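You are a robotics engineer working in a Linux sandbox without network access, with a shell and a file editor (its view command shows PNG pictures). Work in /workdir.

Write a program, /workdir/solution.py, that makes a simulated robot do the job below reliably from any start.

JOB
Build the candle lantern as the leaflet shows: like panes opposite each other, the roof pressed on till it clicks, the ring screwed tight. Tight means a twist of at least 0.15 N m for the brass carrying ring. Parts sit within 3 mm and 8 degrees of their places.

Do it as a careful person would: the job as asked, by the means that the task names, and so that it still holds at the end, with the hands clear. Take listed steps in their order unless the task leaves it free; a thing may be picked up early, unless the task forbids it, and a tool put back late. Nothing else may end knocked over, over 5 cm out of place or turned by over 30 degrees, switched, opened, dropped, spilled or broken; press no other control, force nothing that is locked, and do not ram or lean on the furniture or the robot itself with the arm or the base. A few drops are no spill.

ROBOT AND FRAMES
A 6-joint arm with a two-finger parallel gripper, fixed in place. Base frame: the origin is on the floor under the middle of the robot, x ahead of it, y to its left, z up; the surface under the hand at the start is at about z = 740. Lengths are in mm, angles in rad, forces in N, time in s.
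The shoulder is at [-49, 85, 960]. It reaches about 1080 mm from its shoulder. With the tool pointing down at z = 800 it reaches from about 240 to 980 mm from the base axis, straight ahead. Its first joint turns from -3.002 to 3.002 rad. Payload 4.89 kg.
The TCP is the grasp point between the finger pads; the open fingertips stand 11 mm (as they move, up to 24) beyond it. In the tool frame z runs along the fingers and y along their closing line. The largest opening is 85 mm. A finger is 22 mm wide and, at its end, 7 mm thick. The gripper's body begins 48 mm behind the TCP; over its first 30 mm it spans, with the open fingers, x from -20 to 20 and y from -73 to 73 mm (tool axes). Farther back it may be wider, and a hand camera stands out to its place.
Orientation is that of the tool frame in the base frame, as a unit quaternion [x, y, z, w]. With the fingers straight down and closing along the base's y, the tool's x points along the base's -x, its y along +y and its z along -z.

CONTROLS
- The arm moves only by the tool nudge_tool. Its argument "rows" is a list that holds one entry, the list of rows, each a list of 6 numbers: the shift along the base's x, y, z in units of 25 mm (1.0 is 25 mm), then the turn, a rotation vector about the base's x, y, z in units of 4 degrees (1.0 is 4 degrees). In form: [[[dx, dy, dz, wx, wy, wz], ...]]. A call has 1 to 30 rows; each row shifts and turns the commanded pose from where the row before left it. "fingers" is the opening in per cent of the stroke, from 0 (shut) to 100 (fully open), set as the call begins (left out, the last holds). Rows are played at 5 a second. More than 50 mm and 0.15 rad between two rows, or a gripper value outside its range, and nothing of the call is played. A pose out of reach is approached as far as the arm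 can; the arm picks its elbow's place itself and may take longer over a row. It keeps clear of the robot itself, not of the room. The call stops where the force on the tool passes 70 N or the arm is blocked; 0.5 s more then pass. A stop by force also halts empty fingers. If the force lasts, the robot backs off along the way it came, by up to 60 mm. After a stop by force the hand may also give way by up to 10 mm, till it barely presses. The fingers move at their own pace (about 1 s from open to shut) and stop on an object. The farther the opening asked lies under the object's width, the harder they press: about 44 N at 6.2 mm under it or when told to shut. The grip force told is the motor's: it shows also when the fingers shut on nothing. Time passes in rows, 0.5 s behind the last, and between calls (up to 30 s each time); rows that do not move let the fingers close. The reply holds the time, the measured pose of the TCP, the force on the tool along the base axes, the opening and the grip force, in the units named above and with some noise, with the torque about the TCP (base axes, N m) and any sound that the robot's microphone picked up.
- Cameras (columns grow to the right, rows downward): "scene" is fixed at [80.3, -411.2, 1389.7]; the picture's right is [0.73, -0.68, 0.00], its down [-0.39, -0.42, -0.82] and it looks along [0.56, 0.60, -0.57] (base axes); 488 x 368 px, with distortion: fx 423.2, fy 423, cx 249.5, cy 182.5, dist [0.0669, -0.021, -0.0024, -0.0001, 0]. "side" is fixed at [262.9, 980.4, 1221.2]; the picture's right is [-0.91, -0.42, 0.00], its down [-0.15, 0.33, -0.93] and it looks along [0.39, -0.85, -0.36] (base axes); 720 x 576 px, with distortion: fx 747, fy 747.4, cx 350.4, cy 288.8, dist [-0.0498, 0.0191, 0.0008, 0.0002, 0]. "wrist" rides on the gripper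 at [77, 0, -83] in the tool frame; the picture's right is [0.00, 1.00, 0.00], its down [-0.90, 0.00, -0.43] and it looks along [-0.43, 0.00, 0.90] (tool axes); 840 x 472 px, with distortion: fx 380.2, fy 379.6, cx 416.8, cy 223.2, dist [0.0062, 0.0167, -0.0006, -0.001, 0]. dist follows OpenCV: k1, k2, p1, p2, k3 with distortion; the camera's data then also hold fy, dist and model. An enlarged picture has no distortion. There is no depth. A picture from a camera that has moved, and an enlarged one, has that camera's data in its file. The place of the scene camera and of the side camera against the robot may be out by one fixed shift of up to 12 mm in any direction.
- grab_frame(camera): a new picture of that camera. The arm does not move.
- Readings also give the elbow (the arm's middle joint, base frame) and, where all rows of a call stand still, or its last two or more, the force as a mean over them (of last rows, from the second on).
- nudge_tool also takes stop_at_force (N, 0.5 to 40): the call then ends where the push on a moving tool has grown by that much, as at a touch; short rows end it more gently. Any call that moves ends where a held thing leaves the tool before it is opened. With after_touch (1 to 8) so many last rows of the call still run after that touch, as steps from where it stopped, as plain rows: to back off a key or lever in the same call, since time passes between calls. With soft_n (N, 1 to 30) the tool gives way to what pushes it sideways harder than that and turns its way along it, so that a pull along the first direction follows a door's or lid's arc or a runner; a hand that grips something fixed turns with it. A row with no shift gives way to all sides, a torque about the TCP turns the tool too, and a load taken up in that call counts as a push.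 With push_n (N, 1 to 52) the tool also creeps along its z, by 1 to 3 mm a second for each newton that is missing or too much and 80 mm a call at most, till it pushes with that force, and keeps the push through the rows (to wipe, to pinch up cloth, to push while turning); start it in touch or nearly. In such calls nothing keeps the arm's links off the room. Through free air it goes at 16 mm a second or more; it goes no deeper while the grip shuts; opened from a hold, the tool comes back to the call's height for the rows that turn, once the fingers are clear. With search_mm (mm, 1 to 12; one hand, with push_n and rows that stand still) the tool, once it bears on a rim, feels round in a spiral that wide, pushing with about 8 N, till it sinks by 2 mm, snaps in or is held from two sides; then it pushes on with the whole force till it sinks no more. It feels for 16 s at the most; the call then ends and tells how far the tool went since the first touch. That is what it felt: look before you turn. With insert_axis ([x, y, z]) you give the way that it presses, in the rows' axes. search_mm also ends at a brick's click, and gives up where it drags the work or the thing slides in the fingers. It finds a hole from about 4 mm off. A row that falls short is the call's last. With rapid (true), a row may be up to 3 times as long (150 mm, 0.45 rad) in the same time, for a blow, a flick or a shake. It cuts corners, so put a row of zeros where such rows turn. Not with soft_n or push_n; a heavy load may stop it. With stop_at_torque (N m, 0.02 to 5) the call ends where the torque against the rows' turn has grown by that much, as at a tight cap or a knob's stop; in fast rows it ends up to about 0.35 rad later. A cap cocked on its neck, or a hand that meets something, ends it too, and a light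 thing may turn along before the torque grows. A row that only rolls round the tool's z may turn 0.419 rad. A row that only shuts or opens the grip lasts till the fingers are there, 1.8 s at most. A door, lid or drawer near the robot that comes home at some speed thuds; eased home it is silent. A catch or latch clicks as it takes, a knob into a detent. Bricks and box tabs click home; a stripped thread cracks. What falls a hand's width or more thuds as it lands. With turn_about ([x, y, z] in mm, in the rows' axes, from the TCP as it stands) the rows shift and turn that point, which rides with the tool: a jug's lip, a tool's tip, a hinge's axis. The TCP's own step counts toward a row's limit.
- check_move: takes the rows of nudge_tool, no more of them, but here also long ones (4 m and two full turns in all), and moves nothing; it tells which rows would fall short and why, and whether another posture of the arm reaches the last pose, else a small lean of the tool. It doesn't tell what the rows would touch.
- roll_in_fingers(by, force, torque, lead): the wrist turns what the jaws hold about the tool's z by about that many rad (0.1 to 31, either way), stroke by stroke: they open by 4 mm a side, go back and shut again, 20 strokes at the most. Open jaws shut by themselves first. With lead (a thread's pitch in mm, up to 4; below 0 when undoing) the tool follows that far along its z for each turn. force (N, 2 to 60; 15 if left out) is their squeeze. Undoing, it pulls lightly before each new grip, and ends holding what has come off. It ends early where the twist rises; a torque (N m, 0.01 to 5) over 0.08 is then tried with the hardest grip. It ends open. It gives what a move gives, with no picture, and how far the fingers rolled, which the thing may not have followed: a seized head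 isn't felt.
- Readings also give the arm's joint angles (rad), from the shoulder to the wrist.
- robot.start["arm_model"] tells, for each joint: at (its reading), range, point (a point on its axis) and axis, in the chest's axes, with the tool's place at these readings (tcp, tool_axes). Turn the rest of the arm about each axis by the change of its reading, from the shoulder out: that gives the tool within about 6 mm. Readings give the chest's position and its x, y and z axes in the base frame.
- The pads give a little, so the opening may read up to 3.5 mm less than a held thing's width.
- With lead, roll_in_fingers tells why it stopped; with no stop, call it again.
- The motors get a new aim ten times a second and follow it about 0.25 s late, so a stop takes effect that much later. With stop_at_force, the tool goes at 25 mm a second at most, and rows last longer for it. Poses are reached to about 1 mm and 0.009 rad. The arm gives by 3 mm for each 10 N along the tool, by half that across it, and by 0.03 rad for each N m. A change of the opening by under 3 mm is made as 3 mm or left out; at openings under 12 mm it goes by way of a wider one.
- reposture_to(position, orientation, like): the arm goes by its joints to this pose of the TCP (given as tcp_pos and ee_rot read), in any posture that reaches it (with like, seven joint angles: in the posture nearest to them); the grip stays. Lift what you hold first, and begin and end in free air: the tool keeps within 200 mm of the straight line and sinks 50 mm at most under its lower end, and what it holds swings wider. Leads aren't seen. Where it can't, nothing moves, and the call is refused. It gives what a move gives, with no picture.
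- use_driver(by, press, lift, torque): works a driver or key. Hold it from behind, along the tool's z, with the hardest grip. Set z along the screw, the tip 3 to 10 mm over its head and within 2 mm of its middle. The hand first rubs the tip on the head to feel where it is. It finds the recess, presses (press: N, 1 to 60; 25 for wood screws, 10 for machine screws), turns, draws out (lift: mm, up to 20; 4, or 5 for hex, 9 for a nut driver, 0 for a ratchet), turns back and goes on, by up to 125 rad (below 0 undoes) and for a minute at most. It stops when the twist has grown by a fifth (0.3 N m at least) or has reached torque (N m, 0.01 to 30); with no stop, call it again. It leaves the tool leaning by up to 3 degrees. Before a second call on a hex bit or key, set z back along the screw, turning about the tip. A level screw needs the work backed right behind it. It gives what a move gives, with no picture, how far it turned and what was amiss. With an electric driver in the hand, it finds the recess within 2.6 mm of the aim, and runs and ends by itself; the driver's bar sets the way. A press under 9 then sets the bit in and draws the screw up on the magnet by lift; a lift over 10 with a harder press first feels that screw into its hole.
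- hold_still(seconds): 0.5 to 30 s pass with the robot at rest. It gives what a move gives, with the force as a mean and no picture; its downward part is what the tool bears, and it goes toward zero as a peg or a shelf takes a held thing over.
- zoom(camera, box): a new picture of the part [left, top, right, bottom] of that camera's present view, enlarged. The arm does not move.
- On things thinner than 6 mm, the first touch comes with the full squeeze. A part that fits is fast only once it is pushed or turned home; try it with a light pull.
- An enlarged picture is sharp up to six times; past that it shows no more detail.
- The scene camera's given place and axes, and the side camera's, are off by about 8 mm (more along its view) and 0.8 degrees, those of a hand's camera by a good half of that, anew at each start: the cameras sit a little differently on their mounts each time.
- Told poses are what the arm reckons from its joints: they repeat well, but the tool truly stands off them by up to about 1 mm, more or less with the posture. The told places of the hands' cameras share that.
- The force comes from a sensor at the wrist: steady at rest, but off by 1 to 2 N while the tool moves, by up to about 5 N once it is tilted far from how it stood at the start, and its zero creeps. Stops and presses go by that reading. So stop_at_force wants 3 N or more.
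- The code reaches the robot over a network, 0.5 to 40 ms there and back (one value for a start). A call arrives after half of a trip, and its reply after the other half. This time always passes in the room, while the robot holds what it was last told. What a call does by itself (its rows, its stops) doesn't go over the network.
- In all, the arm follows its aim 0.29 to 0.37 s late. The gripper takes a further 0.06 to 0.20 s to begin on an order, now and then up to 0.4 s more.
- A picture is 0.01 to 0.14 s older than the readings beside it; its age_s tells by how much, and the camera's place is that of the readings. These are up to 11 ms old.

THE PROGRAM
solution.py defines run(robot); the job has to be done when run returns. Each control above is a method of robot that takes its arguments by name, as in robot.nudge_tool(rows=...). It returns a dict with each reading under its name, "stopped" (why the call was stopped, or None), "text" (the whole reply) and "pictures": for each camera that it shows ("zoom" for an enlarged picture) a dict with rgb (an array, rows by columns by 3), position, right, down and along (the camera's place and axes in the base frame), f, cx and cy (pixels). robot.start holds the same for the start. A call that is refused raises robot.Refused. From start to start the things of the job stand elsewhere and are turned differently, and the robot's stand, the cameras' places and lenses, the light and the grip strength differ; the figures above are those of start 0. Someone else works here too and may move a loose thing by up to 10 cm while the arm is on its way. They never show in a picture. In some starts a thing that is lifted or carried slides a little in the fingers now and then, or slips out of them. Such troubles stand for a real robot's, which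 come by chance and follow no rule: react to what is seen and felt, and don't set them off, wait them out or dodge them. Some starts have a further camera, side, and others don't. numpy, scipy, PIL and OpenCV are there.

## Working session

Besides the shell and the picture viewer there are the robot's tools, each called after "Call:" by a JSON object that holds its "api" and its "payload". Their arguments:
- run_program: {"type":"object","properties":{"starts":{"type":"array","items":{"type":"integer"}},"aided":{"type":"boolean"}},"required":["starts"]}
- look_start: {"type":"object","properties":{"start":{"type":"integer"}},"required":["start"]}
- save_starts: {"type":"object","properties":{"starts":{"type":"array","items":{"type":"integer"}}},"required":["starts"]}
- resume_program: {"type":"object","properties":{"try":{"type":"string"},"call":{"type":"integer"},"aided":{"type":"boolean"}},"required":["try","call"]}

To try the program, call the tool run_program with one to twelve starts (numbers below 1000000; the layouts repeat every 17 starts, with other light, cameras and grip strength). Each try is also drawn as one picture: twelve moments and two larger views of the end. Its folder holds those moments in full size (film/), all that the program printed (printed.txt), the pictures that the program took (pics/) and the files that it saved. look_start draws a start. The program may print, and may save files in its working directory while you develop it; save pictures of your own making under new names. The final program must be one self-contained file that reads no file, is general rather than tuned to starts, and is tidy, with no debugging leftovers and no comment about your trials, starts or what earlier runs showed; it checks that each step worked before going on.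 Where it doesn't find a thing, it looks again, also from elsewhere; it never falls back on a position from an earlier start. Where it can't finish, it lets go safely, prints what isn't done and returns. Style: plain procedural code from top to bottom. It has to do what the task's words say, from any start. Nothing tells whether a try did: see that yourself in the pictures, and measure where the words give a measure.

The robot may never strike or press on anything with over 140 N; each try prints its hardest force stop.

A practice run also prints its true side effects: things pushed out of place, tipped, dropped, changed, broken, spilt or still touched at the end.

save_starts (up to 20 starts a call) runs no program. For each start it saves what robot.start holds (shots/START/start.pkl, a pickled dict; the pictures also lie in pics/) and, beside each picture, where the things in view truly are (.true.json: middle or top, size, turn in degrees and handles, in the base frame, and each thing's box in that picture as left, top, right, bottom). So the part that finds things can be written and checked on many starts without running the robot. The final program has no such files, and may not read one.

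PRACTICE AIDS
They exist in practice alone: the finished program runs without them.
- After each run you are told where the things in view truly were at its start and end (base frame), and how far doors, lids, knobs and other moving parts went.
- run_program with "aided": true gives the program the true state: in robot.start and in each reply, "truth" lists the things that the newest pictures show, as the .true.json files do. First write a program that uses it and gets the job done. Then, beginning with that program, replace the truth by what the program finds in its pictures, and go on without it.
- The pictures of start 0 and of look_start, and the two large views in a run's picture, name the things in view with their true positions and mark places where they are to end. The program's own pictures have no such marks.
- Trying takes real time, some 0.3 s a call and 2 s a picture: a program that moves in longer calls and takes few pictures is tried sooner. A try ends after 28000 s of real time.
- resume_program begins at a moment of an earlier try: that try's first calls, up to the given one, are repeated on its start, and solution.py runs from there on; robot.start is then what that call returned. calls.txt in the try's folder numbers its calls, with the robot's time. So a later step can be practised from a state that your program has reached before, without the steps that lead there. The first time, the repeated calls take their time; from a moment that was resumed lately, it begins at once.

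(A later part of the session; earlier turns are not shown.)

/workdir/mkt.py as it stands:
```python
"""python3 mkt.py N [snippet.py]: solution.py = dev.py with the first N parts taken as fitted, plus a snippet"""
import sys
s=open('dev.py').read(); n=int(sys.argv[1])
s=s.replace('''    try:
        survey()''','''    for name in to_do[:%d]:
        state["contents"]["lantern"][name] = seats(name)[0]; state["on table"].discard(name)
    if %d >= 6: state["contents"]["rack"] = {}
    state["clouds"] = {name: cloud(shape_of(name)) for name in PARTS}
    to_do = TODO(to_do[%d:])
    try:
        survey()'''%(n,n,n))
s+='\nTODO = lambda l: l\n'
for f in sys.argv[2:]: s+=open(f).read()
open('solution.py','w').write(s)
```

```bash
cd /workdir; sed -n 781,1130p dev.py
```

```text
def seen_at(name, pose):
    """The part's pose in a new picture if that shows it where it is expected, else None."""
    name = plain_part(name)
    view = look(name, pose)
    seen, support = fit([view], name, pose, (2, 2, 0.3, 0, 0, 2), (2.5, 1.2, 0.8))
    log('  there', name, (inv(tool()) @ seen)[:3, 3] - (inv(tool()) @ pose)[:3, 3], support, draw(view, shape_of(name), seen, 'th' + name))  #DEV
    return seen if support > 0.45 and norm(seen[:2, 3] - pose[:2, 3]) < 2.5 else None


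def still_there(name, pose):
    seen = seen_at(name, pose)
    if seen is None:
        raise Setback(f"the {name} is no longer where it was")
    return seen


def shut_on(name, pose, width):
    """Shuts the jaws on the part at this pose and checks their opening."""
    in_hand = inv(tool()) @ pose
    jaws(0)
    log('  shut', state['reading']['opening'], in_hand, state['reading']['ft_force'])  #DEV
    if not 0.9 * width - 1.5 < state["reading"]["opening"] < width + 2.5:
        jaws(width + 18)
        raise Setback(f"the fingers missed the {name}")
    across = max(np.r_[in_hand[:3, :2].T, -in_hand[:3, :2].T], key=lambda axis: axis[1])
    squared = twist(np.r_[0, 0, 0, np.degrees(np.cross(across, [0, 1, 0]))]) @ in_hand
    state["held"], state["gap"] = name, state["reading"]["opening"]
    state["in hand"] = shift(y=-squared[1, 3]) @ squared


def take(name, pose, grip, width):
    """Comes down on the part from above it, looking again on the way, and grips it."""
    above = apply(pose, np.vstack(shape_of(name)))[:, 2].max() + 34
    go(at_height(grip, above), 5, stop_at_force=8)
    correction = shift(*(still_there(name, pose) - pose)[:2, 3])
    pose, grip = correction @ pose, correction @ grip
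    go(shift(z=2) @ grip, 3, stop_at_force=5)
    settle(grip, (0, 0, 20))
    shut_on(name, still_there(name, pose), width)
    state["taken from"] = tool() @ state["in hand"]


def pick(name):
    """Finds the part, stands it up if it lies, and lifts it from above."""
    slot, pose = find_pane(name) if name.endswith("pane") else (None, find(name))
    take_note([look()], 0.8)
    for attempt in range(4):
        if tilt_of(pose) > 20:
            tip_up(name, pose)
            pose = find(name)
    if tilt_of(pose) > 20:
        raise Setback(f"the {name} does not stay upright")
    width = part(name)["width"]
    pose, grip = choose_grip(name, pose, width + 18)
    jaws(width + 18)
    travel(grip)
    take(name, pose, grip, width)
    rise(grip[2, 3] + 30, 8)
    if slot:
        rise(grip[2, 3] + 120)
        del state["contents"]["rack"][slot]
        state["clouds"]["rack"] = cloud(shape_of("rack"))


def check_hold():
    """Looks at the part in the fingers and records how it has slid or turned in them."""
    name, expected = plain_part(state["held"]), tool() @ state["in hand"]
    view, play, pivot = look(name, expected), part(name)["play"], shift(z=part(name)["pivot"])
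    slides, reach = ((0,), 5) if name == "edge" else ((0, 4, 8, 12, -4), 2)
    turns = [np.eye(4)] + [turn(axis, angle) for axis, loose in zip("xyz", play[3:]) if loose > 3 for angle in (-14, -5, 5, 14)]
    fits = [fit([view], name, shift(z=-slide) @ expected @ pivot @ turned @ inv(pivot), play, (reach, reach, 1.2, 0.8))
            for slide in slides for turned in turns]
    pose, support = max(fits, key=lambda entry: entry[1] - 0.003 * norm(entry[0][:3, 3] - expected[:3, 3]))
    log('  hold', name, inv(expected) @ pose, 'support', support, draw(view, shape_of(name), pose, 'ho' + name))  #DEV
    if support > (0.4 if name == "edge" else 0.6):
        state["in hand"] = inv(tool()) @ pose


def check_lantern():
    """Whether a new picture shows the lantern where it was; its pose is then brought up to date."""
    known = state["places"]["lantern"]
    view = look("lantern", known)
    pose, support = fit([view], "lantern", known, (2, 2, 0.5, 0, 0, 1), (3, 1.5, 0.8))
    log('  lantern', inv(known) @ pose, support, draw(view, shape_of('lantern'), pose, 'la'))  #DEV
    if support < 0.45 or norm(pose[:2, 3] - known[:2, 3]) > 2.5:
        return False
    state["places"]["lantern"] = at_height(pose, TABLE)
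    return True


def foot_height():
    return (tool() @ state["in hand"])[2, 3] - TABLE


def over_seat(seat, height):
    """The tool's pose that holds the part's foot at this height over its seat."""
    return at_height(state["places"]["lantern"] @ seat, TABLE + height) @ inv(state["in hand"])


def insert(name):
    """Lowers the held part into its place, trying a little to the side if it meets the rim; gives the seat."""
    mouth, bears = part(name)["mouth"], part(name)["bears"]
    slack = min(0.75 * (mouth - bears), 7)
    for offset in ((0, 0), (0, 0), (0, 0), (1.5, 0), (-1.5, 0), (0, 1.5), (0, -1.5)):
        seat = best_seat(name, state["in hand"])[0]
        travel(over_seat(seat, mouth + 20))
        check_hold()
        go(over_seat(seat, max(mouth, 122) + 12), 5, stop_at_force=8)
        if not check_lantern():
            find("lantern")
            continue
        aim = over_seat(seat @ shift(*offset), mouth + 4)
        touched = move(aim, 4, stop_at_force=6)
        if not touched:
            settle(aim, state["in hand"][:3, 3])
            touched = lower(min(14, mouth - bears + 9), 1.2)
        if not touched and foot_height() > bears + 12:
            touched = lower(foot_height() - bears - 10, 3, 10)
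        if not touched and foot_height() > bears - 3:
            touched = lower(foot_height() - bears + 10, 1.5, 8)
        log('  down', name, offset, touched, foot_height() - bears, state['reading']['ft_force'])  #DEV
        if touched and abs(foot_height() - bears) > slack:
            check_hold()
        if touched and abs(foot_height() - bears) <= slack and check_lantern():
            return seat
        rise(tool()[2, 3] + mouth + 10 - foot_height(), 5)
    raise Setback(f"the {name} does not go into its place")


def let_go():
    """Opens the jaws and draws the hand up from the part."""
    state["held"] = None
    jaws(state["reading"]["opening"] + 14)
    rise(tool()[2, 3] + 50, 10)


def press_roof():
    """Presses ever harder until the roof clicks, then eases off."""
    for force in (15, 25, 35, 45, 52, 52):
        if not state["clicked"]:
            nudge([STILL] * 8, push_n=force)
            log('  press', force, foot_height(), state['reading']['ft_force'])  #DEV
    nudge([STILL] * 8, push_n=2)
    log('  eased', foot_height(), state['reading']['ft_force'])  #DEV
    if not state["clicked"]:
        raise Stuck("the roof does not click")


# ---------------------------------------------------------------- standing up, screwing

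def roomy_spot(name, girth, here, swing):
    """The nearest place and heading on the table where the hand has room for these poses."""
    boxes, points, top = hand_boxes(girth + 18), obstacles(skip=name), state["table top"]
    cells = [cell for cell in top[::3]
             if (norm(top - cell, axis=1) < 70).sum() > 34 and norm((points - cell)[:, :2], axis=1).min() > 70]
    spots = [(norm(cell - here[:3, 3]) + abs(yaw), shift(*(cell - here[:3, 3])) @ here @ turn("z", yaw))
             for cell in cells + [here[:3, 3]] for yaw in range(-180, 180, 20)]
    for way, spot in sorted(spots, key=lambda entry: entry[0]):
        lift, room, margins = (100, 22, (-6, 6)) if way else (60, 14, (0,))
        poses = [spot @ turn("z", yaw) @ pose for yaw in margins for pose in swing]
        if all(reachable(pose) and reachable(shift(z=lift) @ pose) and clearance(pose, boxes, points) > room for pose in poses):
            return spot
    raise Setback(f"there is no room to stand the {name} up")


def set_down(goal):
    """Lowers the held part until it bears, where the tool is near the goal, and lets it go."""
    name = state["held"]
    if not move(shift(z=20) @ goal, 4, stop_at_force=5):
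        settle(shift(z=20) @ goal, state["in hand"][:3, 3])
        lower(30, 1, 4)
    if name in state["on table"]:
        state["places"][name] = tool() @ state["in hand"]
    log('  set down', tool() @ state['in hand'], tool()[2, 3] - goal[2, 3])  #DEV
    let_go()


def free_hand():
    """Draws the hand up and, if it holds a part, puts that back where it was taken."""
    rise(min(tool()[2, 3] + 40, TABLE + 330), 10)
    if state["held"]:
        goal = state["taken from"] @ inv(state["in hand"])
        travel(goal)
        set_down(goal)


def carry_lying(name, pose, girth, here, spot):
    """Moves a lying part, whose pivot is over `here`, to the spot."""
    points = obstacles(skip=name)
    height = max(apply(pose, np.array([0, 0, part(name)["pivot"]]))[2] - TABLE - 8, 1.2)
    grips = [shift(z=height + 11 * abs(np.sin(np.radians(lean)))) @ turn("z", yaw) @ turn("y", lean) @ shift(z=fingertip(girth)) @ DOWN
             for lean in sorted(range(-16, 17, 2), key=abs) for yaw in (0, 180)]
    grips = [grip for grip in grips if reachable(shift(z=30) @ here @ grip) and reachable(shift(z=30) @ spot @ grip)]
    if not grips:
        raise Setback(f"the {name} is out of reach")
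    grip = max(grips, key=lambda grip: min(clearance(here @ grip, hand_boxes(girth + 14), points), 8))
    jaws(girth + 14)
    travel(here @ grip)
    take(name, pose, here @ grip, girth)
    rise(tool()[2, 3] + 30, 8)
    travel(spot @ grip)
    set_down(spot @ grip)


def tip_up(name, pose):
    """Tips a lying part to its next rest toward upright or, if there is no room for that, moves it to where there is."""
    tilt, low, girth, spin = min(part(name)["rests"], key=lambda rest: abs(rest.tilt - tilt_of(pose)))
    new_tilt, high, _, _ = min(rest for rest in part(name)["rests"] if rest.tilt > tilt - 112)
    here = at_height(upright(pose @ shift(z=part(name)["pivot"]) @ turn("z", -spin)), TABLE)
    last = max((new_tilt - tilt) / 2, -45 if high > 15 else -28)
    # A low pivot is taken with a corner of the pads, which keeps their other corner off the table.
    corner, depth = (7.5, 3.5) if low < 15 else (-7.5, 3.5) if high < 15 else (0, 8)
    swing = [shift(z=height) @ turn("y", lean) @ DOWN @ shift(corner, 0, depth - fingertip(girth))
             for height, lean in ((low, last + tilt - new_tilt), (high, 25), (high, 0), (high, -25), (high, last))]
    spot = roomy_spot(name, girth, here, swing)
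    log('spot', here, spot)  #DEV
    if not np.allclose(spot, here):
        carry_lying(name, pose, girth, here, spot)
        return
    grip, over, release = here @ swing[0], shift(z=70) @ here @ swing[2], here @ swing[-1]
    jaws(girth + 12)
    travel(over)
    go(over, 25)
    go(shift(z=70) @ grip)
    try:
        take(name, pose, grip, girth)
        go(at_height(grip, max(grip[2, 3], release[2, 3]) + 25), 8)
        go(shift(z=25) @ release)
        set_down(release)
    finally:
        if not state["held"]:
            rise(over[2, 3], 10)
            go(over)


def half_turn(pressing):
    """Turns the held ring by half a turn, in small steps once the twist rises; tells whether it came tight."""
    end = roll(tool()) + 180
    axis = (tool() @ state["in hand"] - tool())[:3, 3].tolist()
    for call in range(60):
        rest, felt = end - roll(tool()), abs(state["reading"]["moment"][2])
        log('  turn', rest, felt, tool(), state['reading']['ft_force'], state['reading']['opening']) if call else 0  #DEV
        if felt > TIGHT:
            return True
        if felt > 0.1:
            nudge([[0, 0, 0, 0, 0, -3 / 4], STILL, STILL], turn_about=axis)
        elif rest > 3:
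            count = min(30, int(rest / 6) + 1)
            lead, press = (0, {"push_n": 4}) if pressing else (rest / 360, {})
            nudge([[0, 0, -lead / 25 / count, 0, 0, -rest / 4 / count]] * count, turn_about=axis, stop_at_torque=0.1, **press)
        else:
            break
    return False


def screw_ring():
    """Screws the ring down the stud, with a new grip after each half turn, until it is tight."""
    ring = upright(tool() @ state["in hand"])
    for stroke in range(18):
        if half_turn(pressing=stroke < 2):
            log('  tight at stroke', stroke)  #DEV
            return
        state["held"] = None
        jaws(part("ring")["width"] + 12.5)
        ring = shift(z=-0.5) @ ring
        go(ring @ top_grip("ring"))
        settle(ring @ top_grip("ring"))
        shut_on("ring", ring, part("ring")["width"])
    raise Stuck("the ring does not come tight")


# ---------------------------------------------------------------- the job

def place(name):
    """Puts the held part in its place, makes it fast, lets go and checks that it stays; gives its pose in the lantern."""
    if name == "roof":
        state["clicked"] = False
    seat = insert(name)
    try:
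        if name == "ring":
            screw_ring()
            seat = at_height(upright(inv(state["places"]["lantern"]) @ tool() @ state["in hand"]), seat[2, 3])
        if name in ("roof", "ring") and not state["clicked"]:
            press_roof()
    finally:
        let_go()
    if seen_at(name, state["places"]["lantern"] @ seat) is None:
        raise Setback(f"the {name} is not in its place")
    return seat


def mount(name):
    """Brings one part from where it is into its place on the lantern."""
    for attempt in range(8):
        try:
            if attempt:
                free_hand()
                find("lantern")
            pick(name)
            state["contents"]["lantern"][name] = place(name)
            break
        except Setback as setback:
            log('SETBACK', setback)  #DEV
            print(f"Setback: {setback}.")
    else:
        raise Stuck(f"the {name} could not be fitted")
    state["places"].pop(name, None)
    state["on table"].discard(name)
    state["clouds"]["lantern"] = cloud(shape_of("lantern"))


def give_up():
    """Leaves the hand empty, open and high over the table."""
    try:
        free_hand()
        rise(TABLE + 330)
        jaws(85)
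    except (Setback, state["robot"].Refused) as reason:
        print(f"The hand could not be drawn clear: {reason}.")


def run(robot):
    shoulder = np.add(robot.start["chest position"], robot.start["arm_model"]["point"][0])
    panes = {f"{slot} pane": shift(0, slot, 8) for slot in RACK_SLOTS}
    state.clear()
    state.update({"robot": robot, "reading": robot.start, "shoulder": shoulder, "clicked": False, "held": None,
                  "eye": np.eye(4), "eye error": 5, "places": {}, "contents": {"lantern": {}, "rack": panes},
                  "on table": set(PARTS) - {"pane", "edge"}})
    state["clouds"] = {name: cloud(shape_of(name)) for name in PARTS}
    to_do = ["cup", "candle", "first amber pane", "second amber pane", "first green pane", "second green pane",
             "roof", "cowl", "ring"]
    try:
        survey()
        calibrate()
        while to_do:
            mount(to_do[0])
            to_do.pop(0)
            find("lantern")
        print("The lantern is built.")
    except (Setback, Stuck, robot.Refused) as reason:
        print(f"Stopped: {reason}. Not fitted: {', '.join(to_do) or 'nothing'}.")
        give_up()
```

```bash
cd /workdir; sed -i '/^print = lambda/d' drop1.py; python3 mkt.py 0 drop1.py; python3 -c "import solution"; tail -20 solution.py
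```

```text
            find("lantern")
        print("The lantern is built.")
    except (Setback, Stuck, robot.Refused) as reason:
        print(f"Stopped: {reason}. Not fitted: {', '.join(to_do) or 'nothing'}.")
        give_up()

TODO = lambda l: l

TODO = lambda l: [n for n in l if not n.endswith('pane') and n != 'ring']
_insert, _count = insert, {}
def insert(name):
    _count[name] = _count.get(name, 0) + 1
    if _count[name] <= (3 if name == 'candle' else 2):
        rise(tool()[2, 3] + (60, 140, 100)[_count[name] % 3] * (1.5 if name == 'cowl' else 1))
        nudge([[0, 0, 0, 0.3 * _count[name], 0.2, 0]])
        log('DROP', name, foot_height())
        state['held'] = None; state['places'][name] = at_height(tool() @ state['in hand'], TABLE)
        jaws(state['gap'] + 10); jaws(0)
        raise Setback('dropped ' + name)
    return _insert(name)
```

Call:
{"api": "run_program", "payload": {"starts": [2]}}

```text
start 2: the program ran to its end; ended at 795 s after 518 calls; force stops 0; side effects: lantern roof was dropped, not set down; lantern cup was dropped, not set down; picture: runs/020_start2/film.png
truly, at the start (base frame, mm): cast lantern frame middle [628.0, 220.0, 801.0], turned -1.0 degrees; brass candle cup middle [836.0, 253.0, 760.0], turned 169.0 degrees; beeswax candle middle [650.0, -49.0, 768.0], turned -167.0 degrees; amber glass pane middle [783.0, 386.0, 800.0], turned -31.0 degrees; green glass pane middle [824.0, 454.0, 800.0], turned -31.0 degrees; amber glass pane middle [804.0, 420.0, 800.0], turned -31.0 degrees; green glass pane middle [845.0, 488.0, 800.0], turned -31.0 degrees; chimney cowl middle [617.0, 58.0, 747.0], turned -29.0 degrees; copper lantern roof middle [899.0, 81.0, 780.0], turned -104.0 degrees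; brass carrying ring middle [631.0, 531.0, 747.0], turned 65.0 degrees
truly, at the end (base frame, mm): cast lantern frame middle [628.0, 220.0, 801.0], turned -1.0 degrees; brass candle cup middle [629.0, 221.0, 774.0], turned 149.0 degrees; beeswax candle middle [629.0, 221.0, 806.0], turned 175.0 degrees; amber glass pane middle [783.0, 386.0, 800.0], turned -31.0 degrees; green glass pane middle [824.0, 454.0, 800.0], turned -31.0 degrees; amber glass pane middle [804.0, 420.0, 800.0], turned -31.0 degrees; green glass pane middle [845.0, 488.0, 800.0], turned -31.0 degrees; chimney cowl middle [629.0, 220.0, 919.0], turned -34.0 degrees; copper lantern roof middle [628.0, 220.0, 894.0], turned -91.0 degrees; brass carrying ring middle [631.0, 531.0, 747.0], turned 65.0 degrees; slotted pane rack middle [814.0, 437.0, 752.0], turned -31.0 degrees
Setback: dropped cup.
Setback: dropped cup.
Setback: dropped candle.
Setback: dropped candle.
Setback: dropped candle.
Setback: dropped roof.
Setback: dropped roof.
Setback: dropped cowl.
Setback: dropped cowl.
The lantern is built.
```

```bash
cd /workdir; grep -E 'DROP|examine (cup|candle|roof|cowl)|sides|spot|set down|heard|SETB' runs/020_start2/log.txt | cut -c1-220
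```

```text
  68.8 examine cup [836.  253.4 780. ] yaw -0.1 tilt 180.0 [1.0, 1.0, 0.23, 0.22, 0.23, 0.24] d017
  74.0   sides cup [835.6 253.1 740. ] yaw -0.3 tilt 0.0 [(180, 0.64), (0, 0.98)] d019
  96.3 DROP cup 169.64
  97.7    !! [835.7, 252.3, 960.3] 41.2 [0.1, 0.5, 0.8] ['heard: thud']
  99.6 SETBACK dropped cup
 107.0 examine cup [835.8 253.8 780. ] yaw 0.3 tilt 180.0 [1.0, 1.0, 0.24, 0.25, 0.24, 0.24] d024
 113.2   sides cup [835.2 253.6 740. ] yaw 3.2 tilt 0.0 [(180, 0.58), (0, 1.0)] d026
 135.8 DROP cup 131.31
 137.5    !! [835.9, 253.9, 920.6] 40.7 [-0.9, 0.3, -0.7] ['heard: thud']
 139.2 SETBACK dropped cup
 146.6 examine cup [835.5 254.9 780. ] yaw 0.4 tilt 180.0 [1.0, 1.0, 0.25, 0.27, 0.25, 0.23] d031
 151.6   sides cup [835.1 254.7 740. ] yaw -1.8 tilt 0.0 [(180, 0.64), (0, 0.98)] d033
 198.1 examine candle [650.5 -48.4 740. ] yaw 0.1 tilt 0.0 [1.0, 1.0, 0.1, 0.09] d042
 203.1   sides candle [650.4 -48.4 740. ] yaw 3.5 tilt 0.0 [(0, 0.98), (180, 0.74)] d044
 222.2 DROP candle 169.67
 223.7    !! [650.5, -48.5, 959.8] 32.3 [0.5, 0.4, -0.7] ['heard: thud']
 225.2 SETBACK dropped candle
 232.0 examine candle [640.5 -57.1 751. ] yaw -134.3 tilt 90.0 [1.0, 0.89] d049
 236.9   sides candle [640.5 -57.1 751. ] yaw -134.3 tilt 90.0 [(90, 1.0), (90, 0.89)] d051
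 236.9 spot [618.2 -80.  740. ] yaw -134.3 tilt 0.0 [618.2 -80.  740. ] yaw -134.3 tilt 0.0
 274.7   set down [617.3 -80.2 740.3] yaw -134.4 tilt 0.2 0.04
 287.7 examine candle [617.7 -80.4 740. ] yaw 0.2 tilt 0.0 [1.0, 1.0, 0.11, 0.11] d055
 292.7   sides candle [617.7 -80.4 740. ] yaw 2.4 tilt 0.0 [(0, 0.98), (180, 0.72)] d057
 311.9 DROP candle 130.16
 313.4    !! [617.4, -80.4, 920.3] 32.3 [-0.5, 0.3, 0.0] ['heard: thud']
 315.1 SETBACK dropped candle
 322.3 examine candle [604.2 -80.2 751. ] yaw -173.9 tilt 90.0 [0.2, 0.23, 0.91, 1.0] d061
 327.3   sides candle [604.4 -80.1 751. ] yaw -173.8 tilt 90.0 [(90, 0.78), (90, 1.0)] d063
 327.3 spot [572.6 -83.5 740. ] yaw -173.8 tilt 0.0 [572.6 -83.5 740. ] yaw -173.8 tilt 0.0
 373.4   set down [572.1 -84.  739.6] yaw -174.0 tilt 0.1 -0.36
 387.1 examine candle [573.2 -83.9 740. ] yaw -0.4 tilt 0.0 [1.0, 1.0, 0.12, 0.11] d067
 392.1   sides candle [573.4 -83.9 740. ] yaw -0.9 tilt 0.0 [(0, 0.98), (180, 0.69)] d069
 410.8 DROP candle 89.32
 413.7 SETBACK dropped candle
 421.2 examine candle [563.6 -73.6 751. ] yaw 138.7 tilt 90.0 [0.21, 0.24, 0.92, 1.0] d073
 426.4   sides candle [563.7 -73.6 751. ] yaw 138.7 tilt 90.0 [(90, 0.81), (90, 1.0)] d075
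 426.4 spot [539.7 -52.4 740. ] yaw 138.7 tilt 0.0 [539.7 -52.4 740. ] yaw 118.7 tilt 0.0
 454.8   set down [554.6 -80.  751. ] yaw 118.4 tilt 90.1 0.06
 463.0 examine candle [553.5 -80.9 751. ] yaw 118.6 tilt 90.0 [0.99, 0.84] d079
 468.0   sides candle [553.5 -80.9 751. ] yaw 118.6 tilt 90.0 [(90, 1.0), (90, 0.85)] d081
 468.0 spot [538.2 -52.8 740. ] yaw 118.6 tilt 0.0 [538.2 -52.8 740. ] yaw 118.6 tilt 0.0
 504.6   set down [538.  -51.8 740.1] yaw 118.5 tilt 0.2 0.34
 517.8 examine candle [537.7 -52.  740. ] yaw 0.5 tilt 0.0 [1.0, 1.0, 0.11, 0.11] d084
 522.9   sides candle [537.8 -51.9 740. ] yaw 0.3 tilt 0.0 [(0, 0.99), (180, 0.74)] d086
 565.5 examine roof [899.5  80.9 740. ] yaw 75.8 tilt 0.0 [1.0, 1.0] d094
 587.0 DROP roof 170.93
 588.5    !! [899.4, 80.6, 970.1] 48.0 [-0.9, 2.1, -0.4] ['heard: thud']
 590.4 SETBACK dropped roof
 597.3 examine roof [892.8  82.7 740. ] yaw 84.4 tilt 0.0 [1.0, 0.86] d099
 616.8 DROP roof 130.09
 618.3    !! [893.8, 82.3, 930.3] 48.0 [0.4, 1.3, -0.2] ['heard: thud']
 620.2 SETBACK dropped roof
 627.1 examine roof [897.8  79.7 740. ] yaw 84.5 tilt 0.0 [1.0, 0.44] d104
 670.0    !! [629.7, 220.5, 913.8] 37.9 [-9.3, -3.2, 33.5] ['heard: snap']
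 680.7 examine cowl [616.7  57.7 740. ] yaw -0.2 tilt 0.0 [1.0, 0.99] d113
 685.4   sides cowl [616.8  57.8 740. ] yaw -0.4 tilt 0.0 [(0, 0.93), (180, 0.43)] d115
 707.5 DROP cowl 240.41
 708.8    !! [616.6, 57.2, 1001.8] 62.4 [0.4, 0.8, -0.3] ['heard: thud']
 710.8 SETBACK dropped cowl
 716.8 examine cowl [615.5  59.5 740. ] yaw 0.5 tilt 0.0 [1.0, 0.99] d120
 721.5   sides cowl [615.4  59.6 740. ] yaw -0.1 tilt 0.0 [(0, 0.91), (180, 0.45)] d122
 742.4 DROP cowl 180.54
 743.7    !! [615.4, 59.5, 942.0] 64.4 [0.3, 0.4, -0.6] ['heard: thud']
 745.7 SETBACK dropped cowl
 752.6 examine cowl [613.3  60.4 740. ] yaw 0.2 tilt 0.0 [1.0, 1.0] d127
 757.3   sides cowl [613.3  60.4 740. ] yaw -0.3 tilt 0.0 [(0, 0.9), (180, 0.45)] d129
```

View /workdir/runs/020_start2/film.png

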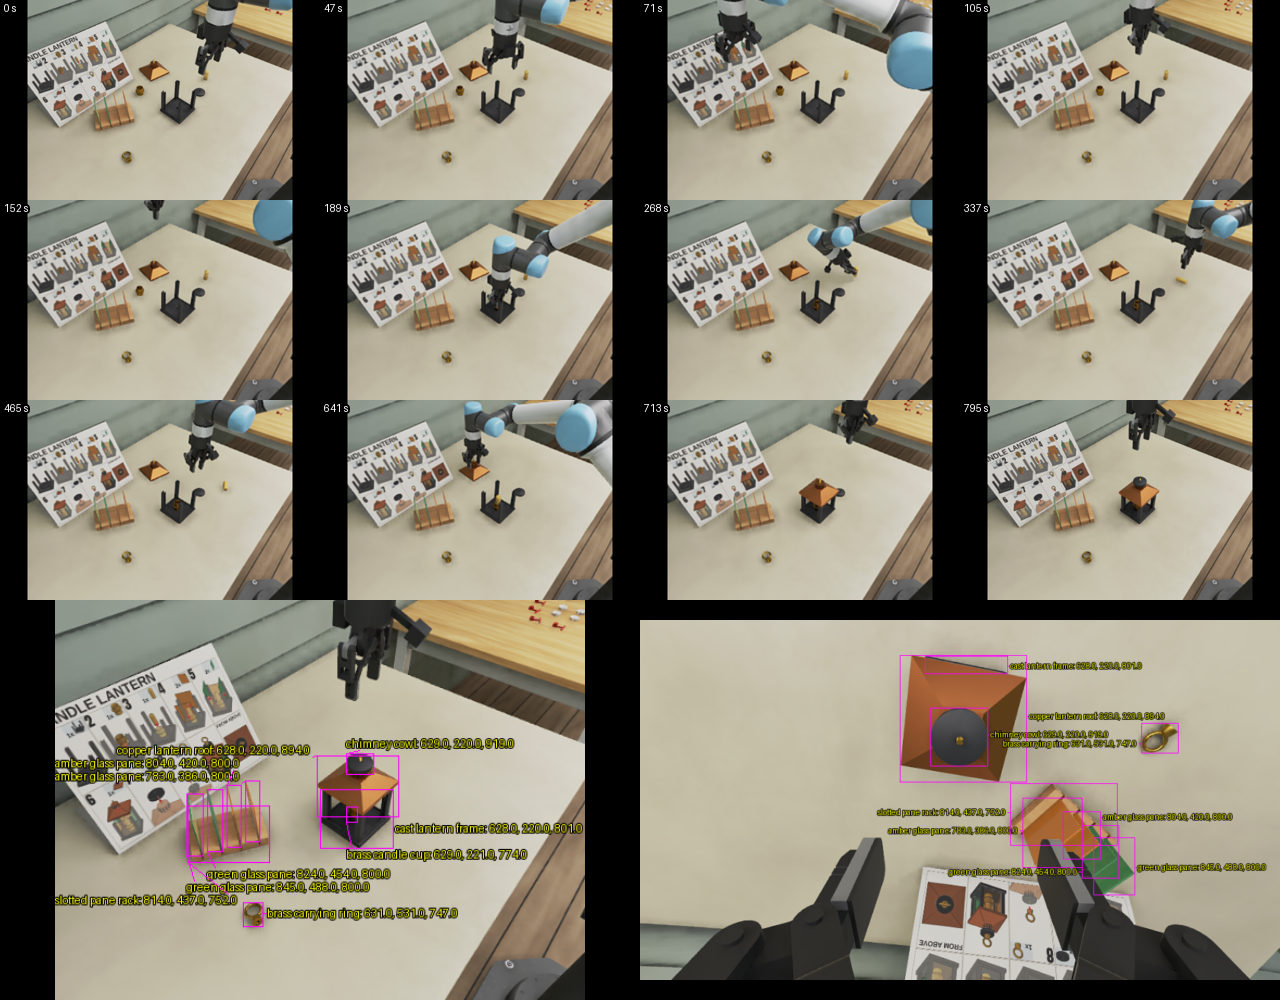

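```bash
cd /workdir; cp dev.py solution.py; cat sl.py; python3 sl.py 018; python3 sl.py 016
```

```text
import sys,re,glob
for pat in sys.argv[1:]:
  for f in sorted(glob.glob('runs/%s*/log.txt'%pat)):
    L=open(f).read().split('\n')
    for i,l in enumerate(L):
        if '  shut' in l: ts=float(l.split()[0]); tl=re.search(r'tilt (\S+)',l).group(1)
        if 'SETBACK' in l and 'slipped' in l:
            p=[x for x in L[i-3:i] if '!!' in x]
            if not p or 'torque' in p[-1]: continue
            p=[x for x in p if 'left' in x or 'thud' in x] or p
            nx=[x for x in L[i+1:i+12] if 'examine' in x and max(map(float,re.search(r'tilt \S+ \[(.*?)\]',x).group(1).split(',')))>.6]
            print(f.split('/')[1], l.split('the ')[1].split(' slipped')[0], 'grip',tl,'dt %.1f'%(float(p[0].split()[0])-ts), re.search(r'\[.*?\] \S+',p[0]).group(0), re.findall(r'row \d+',p[0]), '->', re.search(r'\[.*tilt \S+',nx[0]).group(0) if nx else None)
018_start27 second amber pane grip 179.6 dt 1.4 [621.0, 479.4, 886.5] 0.0 ['row 5'] -> [769.  306.5 740. ] yaw 43.7 tilt 0.0
018_start28 ring grip 80.7 dt 3.5 [557.8, 261.6, 919.0] 2.4 ['row 6'] -> [582.8 445.9 740. ] yaw 27.2 tilt 0.0
018_start30 cup grip 179.7 dt 1.5 [646.0, 339.5, 821.2] 0.0 ['row 5'] -> [618.8 106.  740. ] yaw -1.6 tilt 0.0
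018_start30 ring grip 80.8 dt 1.7 [537.6, 338.1, 794.2] 3.2 ['row 5'] -> [619.  106.2 740. ] yaw -1.7 tilt 0.0
018_start32 second amber pane grip 179.8 dt 1.4 [769.4, 467.9, 885.9] 0.0 ['row 5'] -> [484.  105.8 740. ] yaw 63.5 tilt 0.0
018_start33 cup grip 179.8 dt 3.1 [626.2, -8.5, 929.0] 0.0 ['row 5'] -> [696.9 264.9 740. ] yaw 27.0 tilt 0.0
018_start33 cup grip 179.3 dt 3.0 [633.4, -111.6, 907.0] 0.0 ['row 4'] -> [696.7 264.9 740. ] yaw 27.1 tilt 0.0
016_start10 cowl grip 45.2 dt 1.6 [595.8, 62.7, 798.2] 37.9 ['row 6'] -> [589.6  62.1 740. ] yaw 0.1 tilt 0.0
016_start12 roof grip 179.8 dt 3.3 [618.1, 42.2, 943.7] 3.1 ['row 6'] -> [617.3  39.8 740. ] yaw 25.6 tilt 0.0
016_start12 ring grip 179.7 dt 3.8 [601.1, 181.8, 999.8] 2.8 ['row 9'] -> None
016_start13 second amber pane grip 179.8 dt 1.8 [790.7, 371.2, 885.8] 0.0 ['row 5'] -> [773.  429.3 740. ] yaw -163.5 tilt 0.0
016_start14 cowl grip 179.6 dt 1.6 [660.5, -108.8, 792.1] 34.3 ['row 5'] -> [ 660.8 -108.8  740. ] yaw -0.8 tilt 0.0
016_start9 ring grip 80.7 dt 4.6 [769.6, 377.6, 1064.7] 2.5 ['row 12'] -> [773.4 517.6 750.5] yaw -130.9 tilt 99.4
016_start9 ring grip 135.2 dt 1.4 [439.5, 429.4, 800.9] 0.0 ['row 5'] -> [439.3 467.  750.5] yaw -87.8 tilt 99.4
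```

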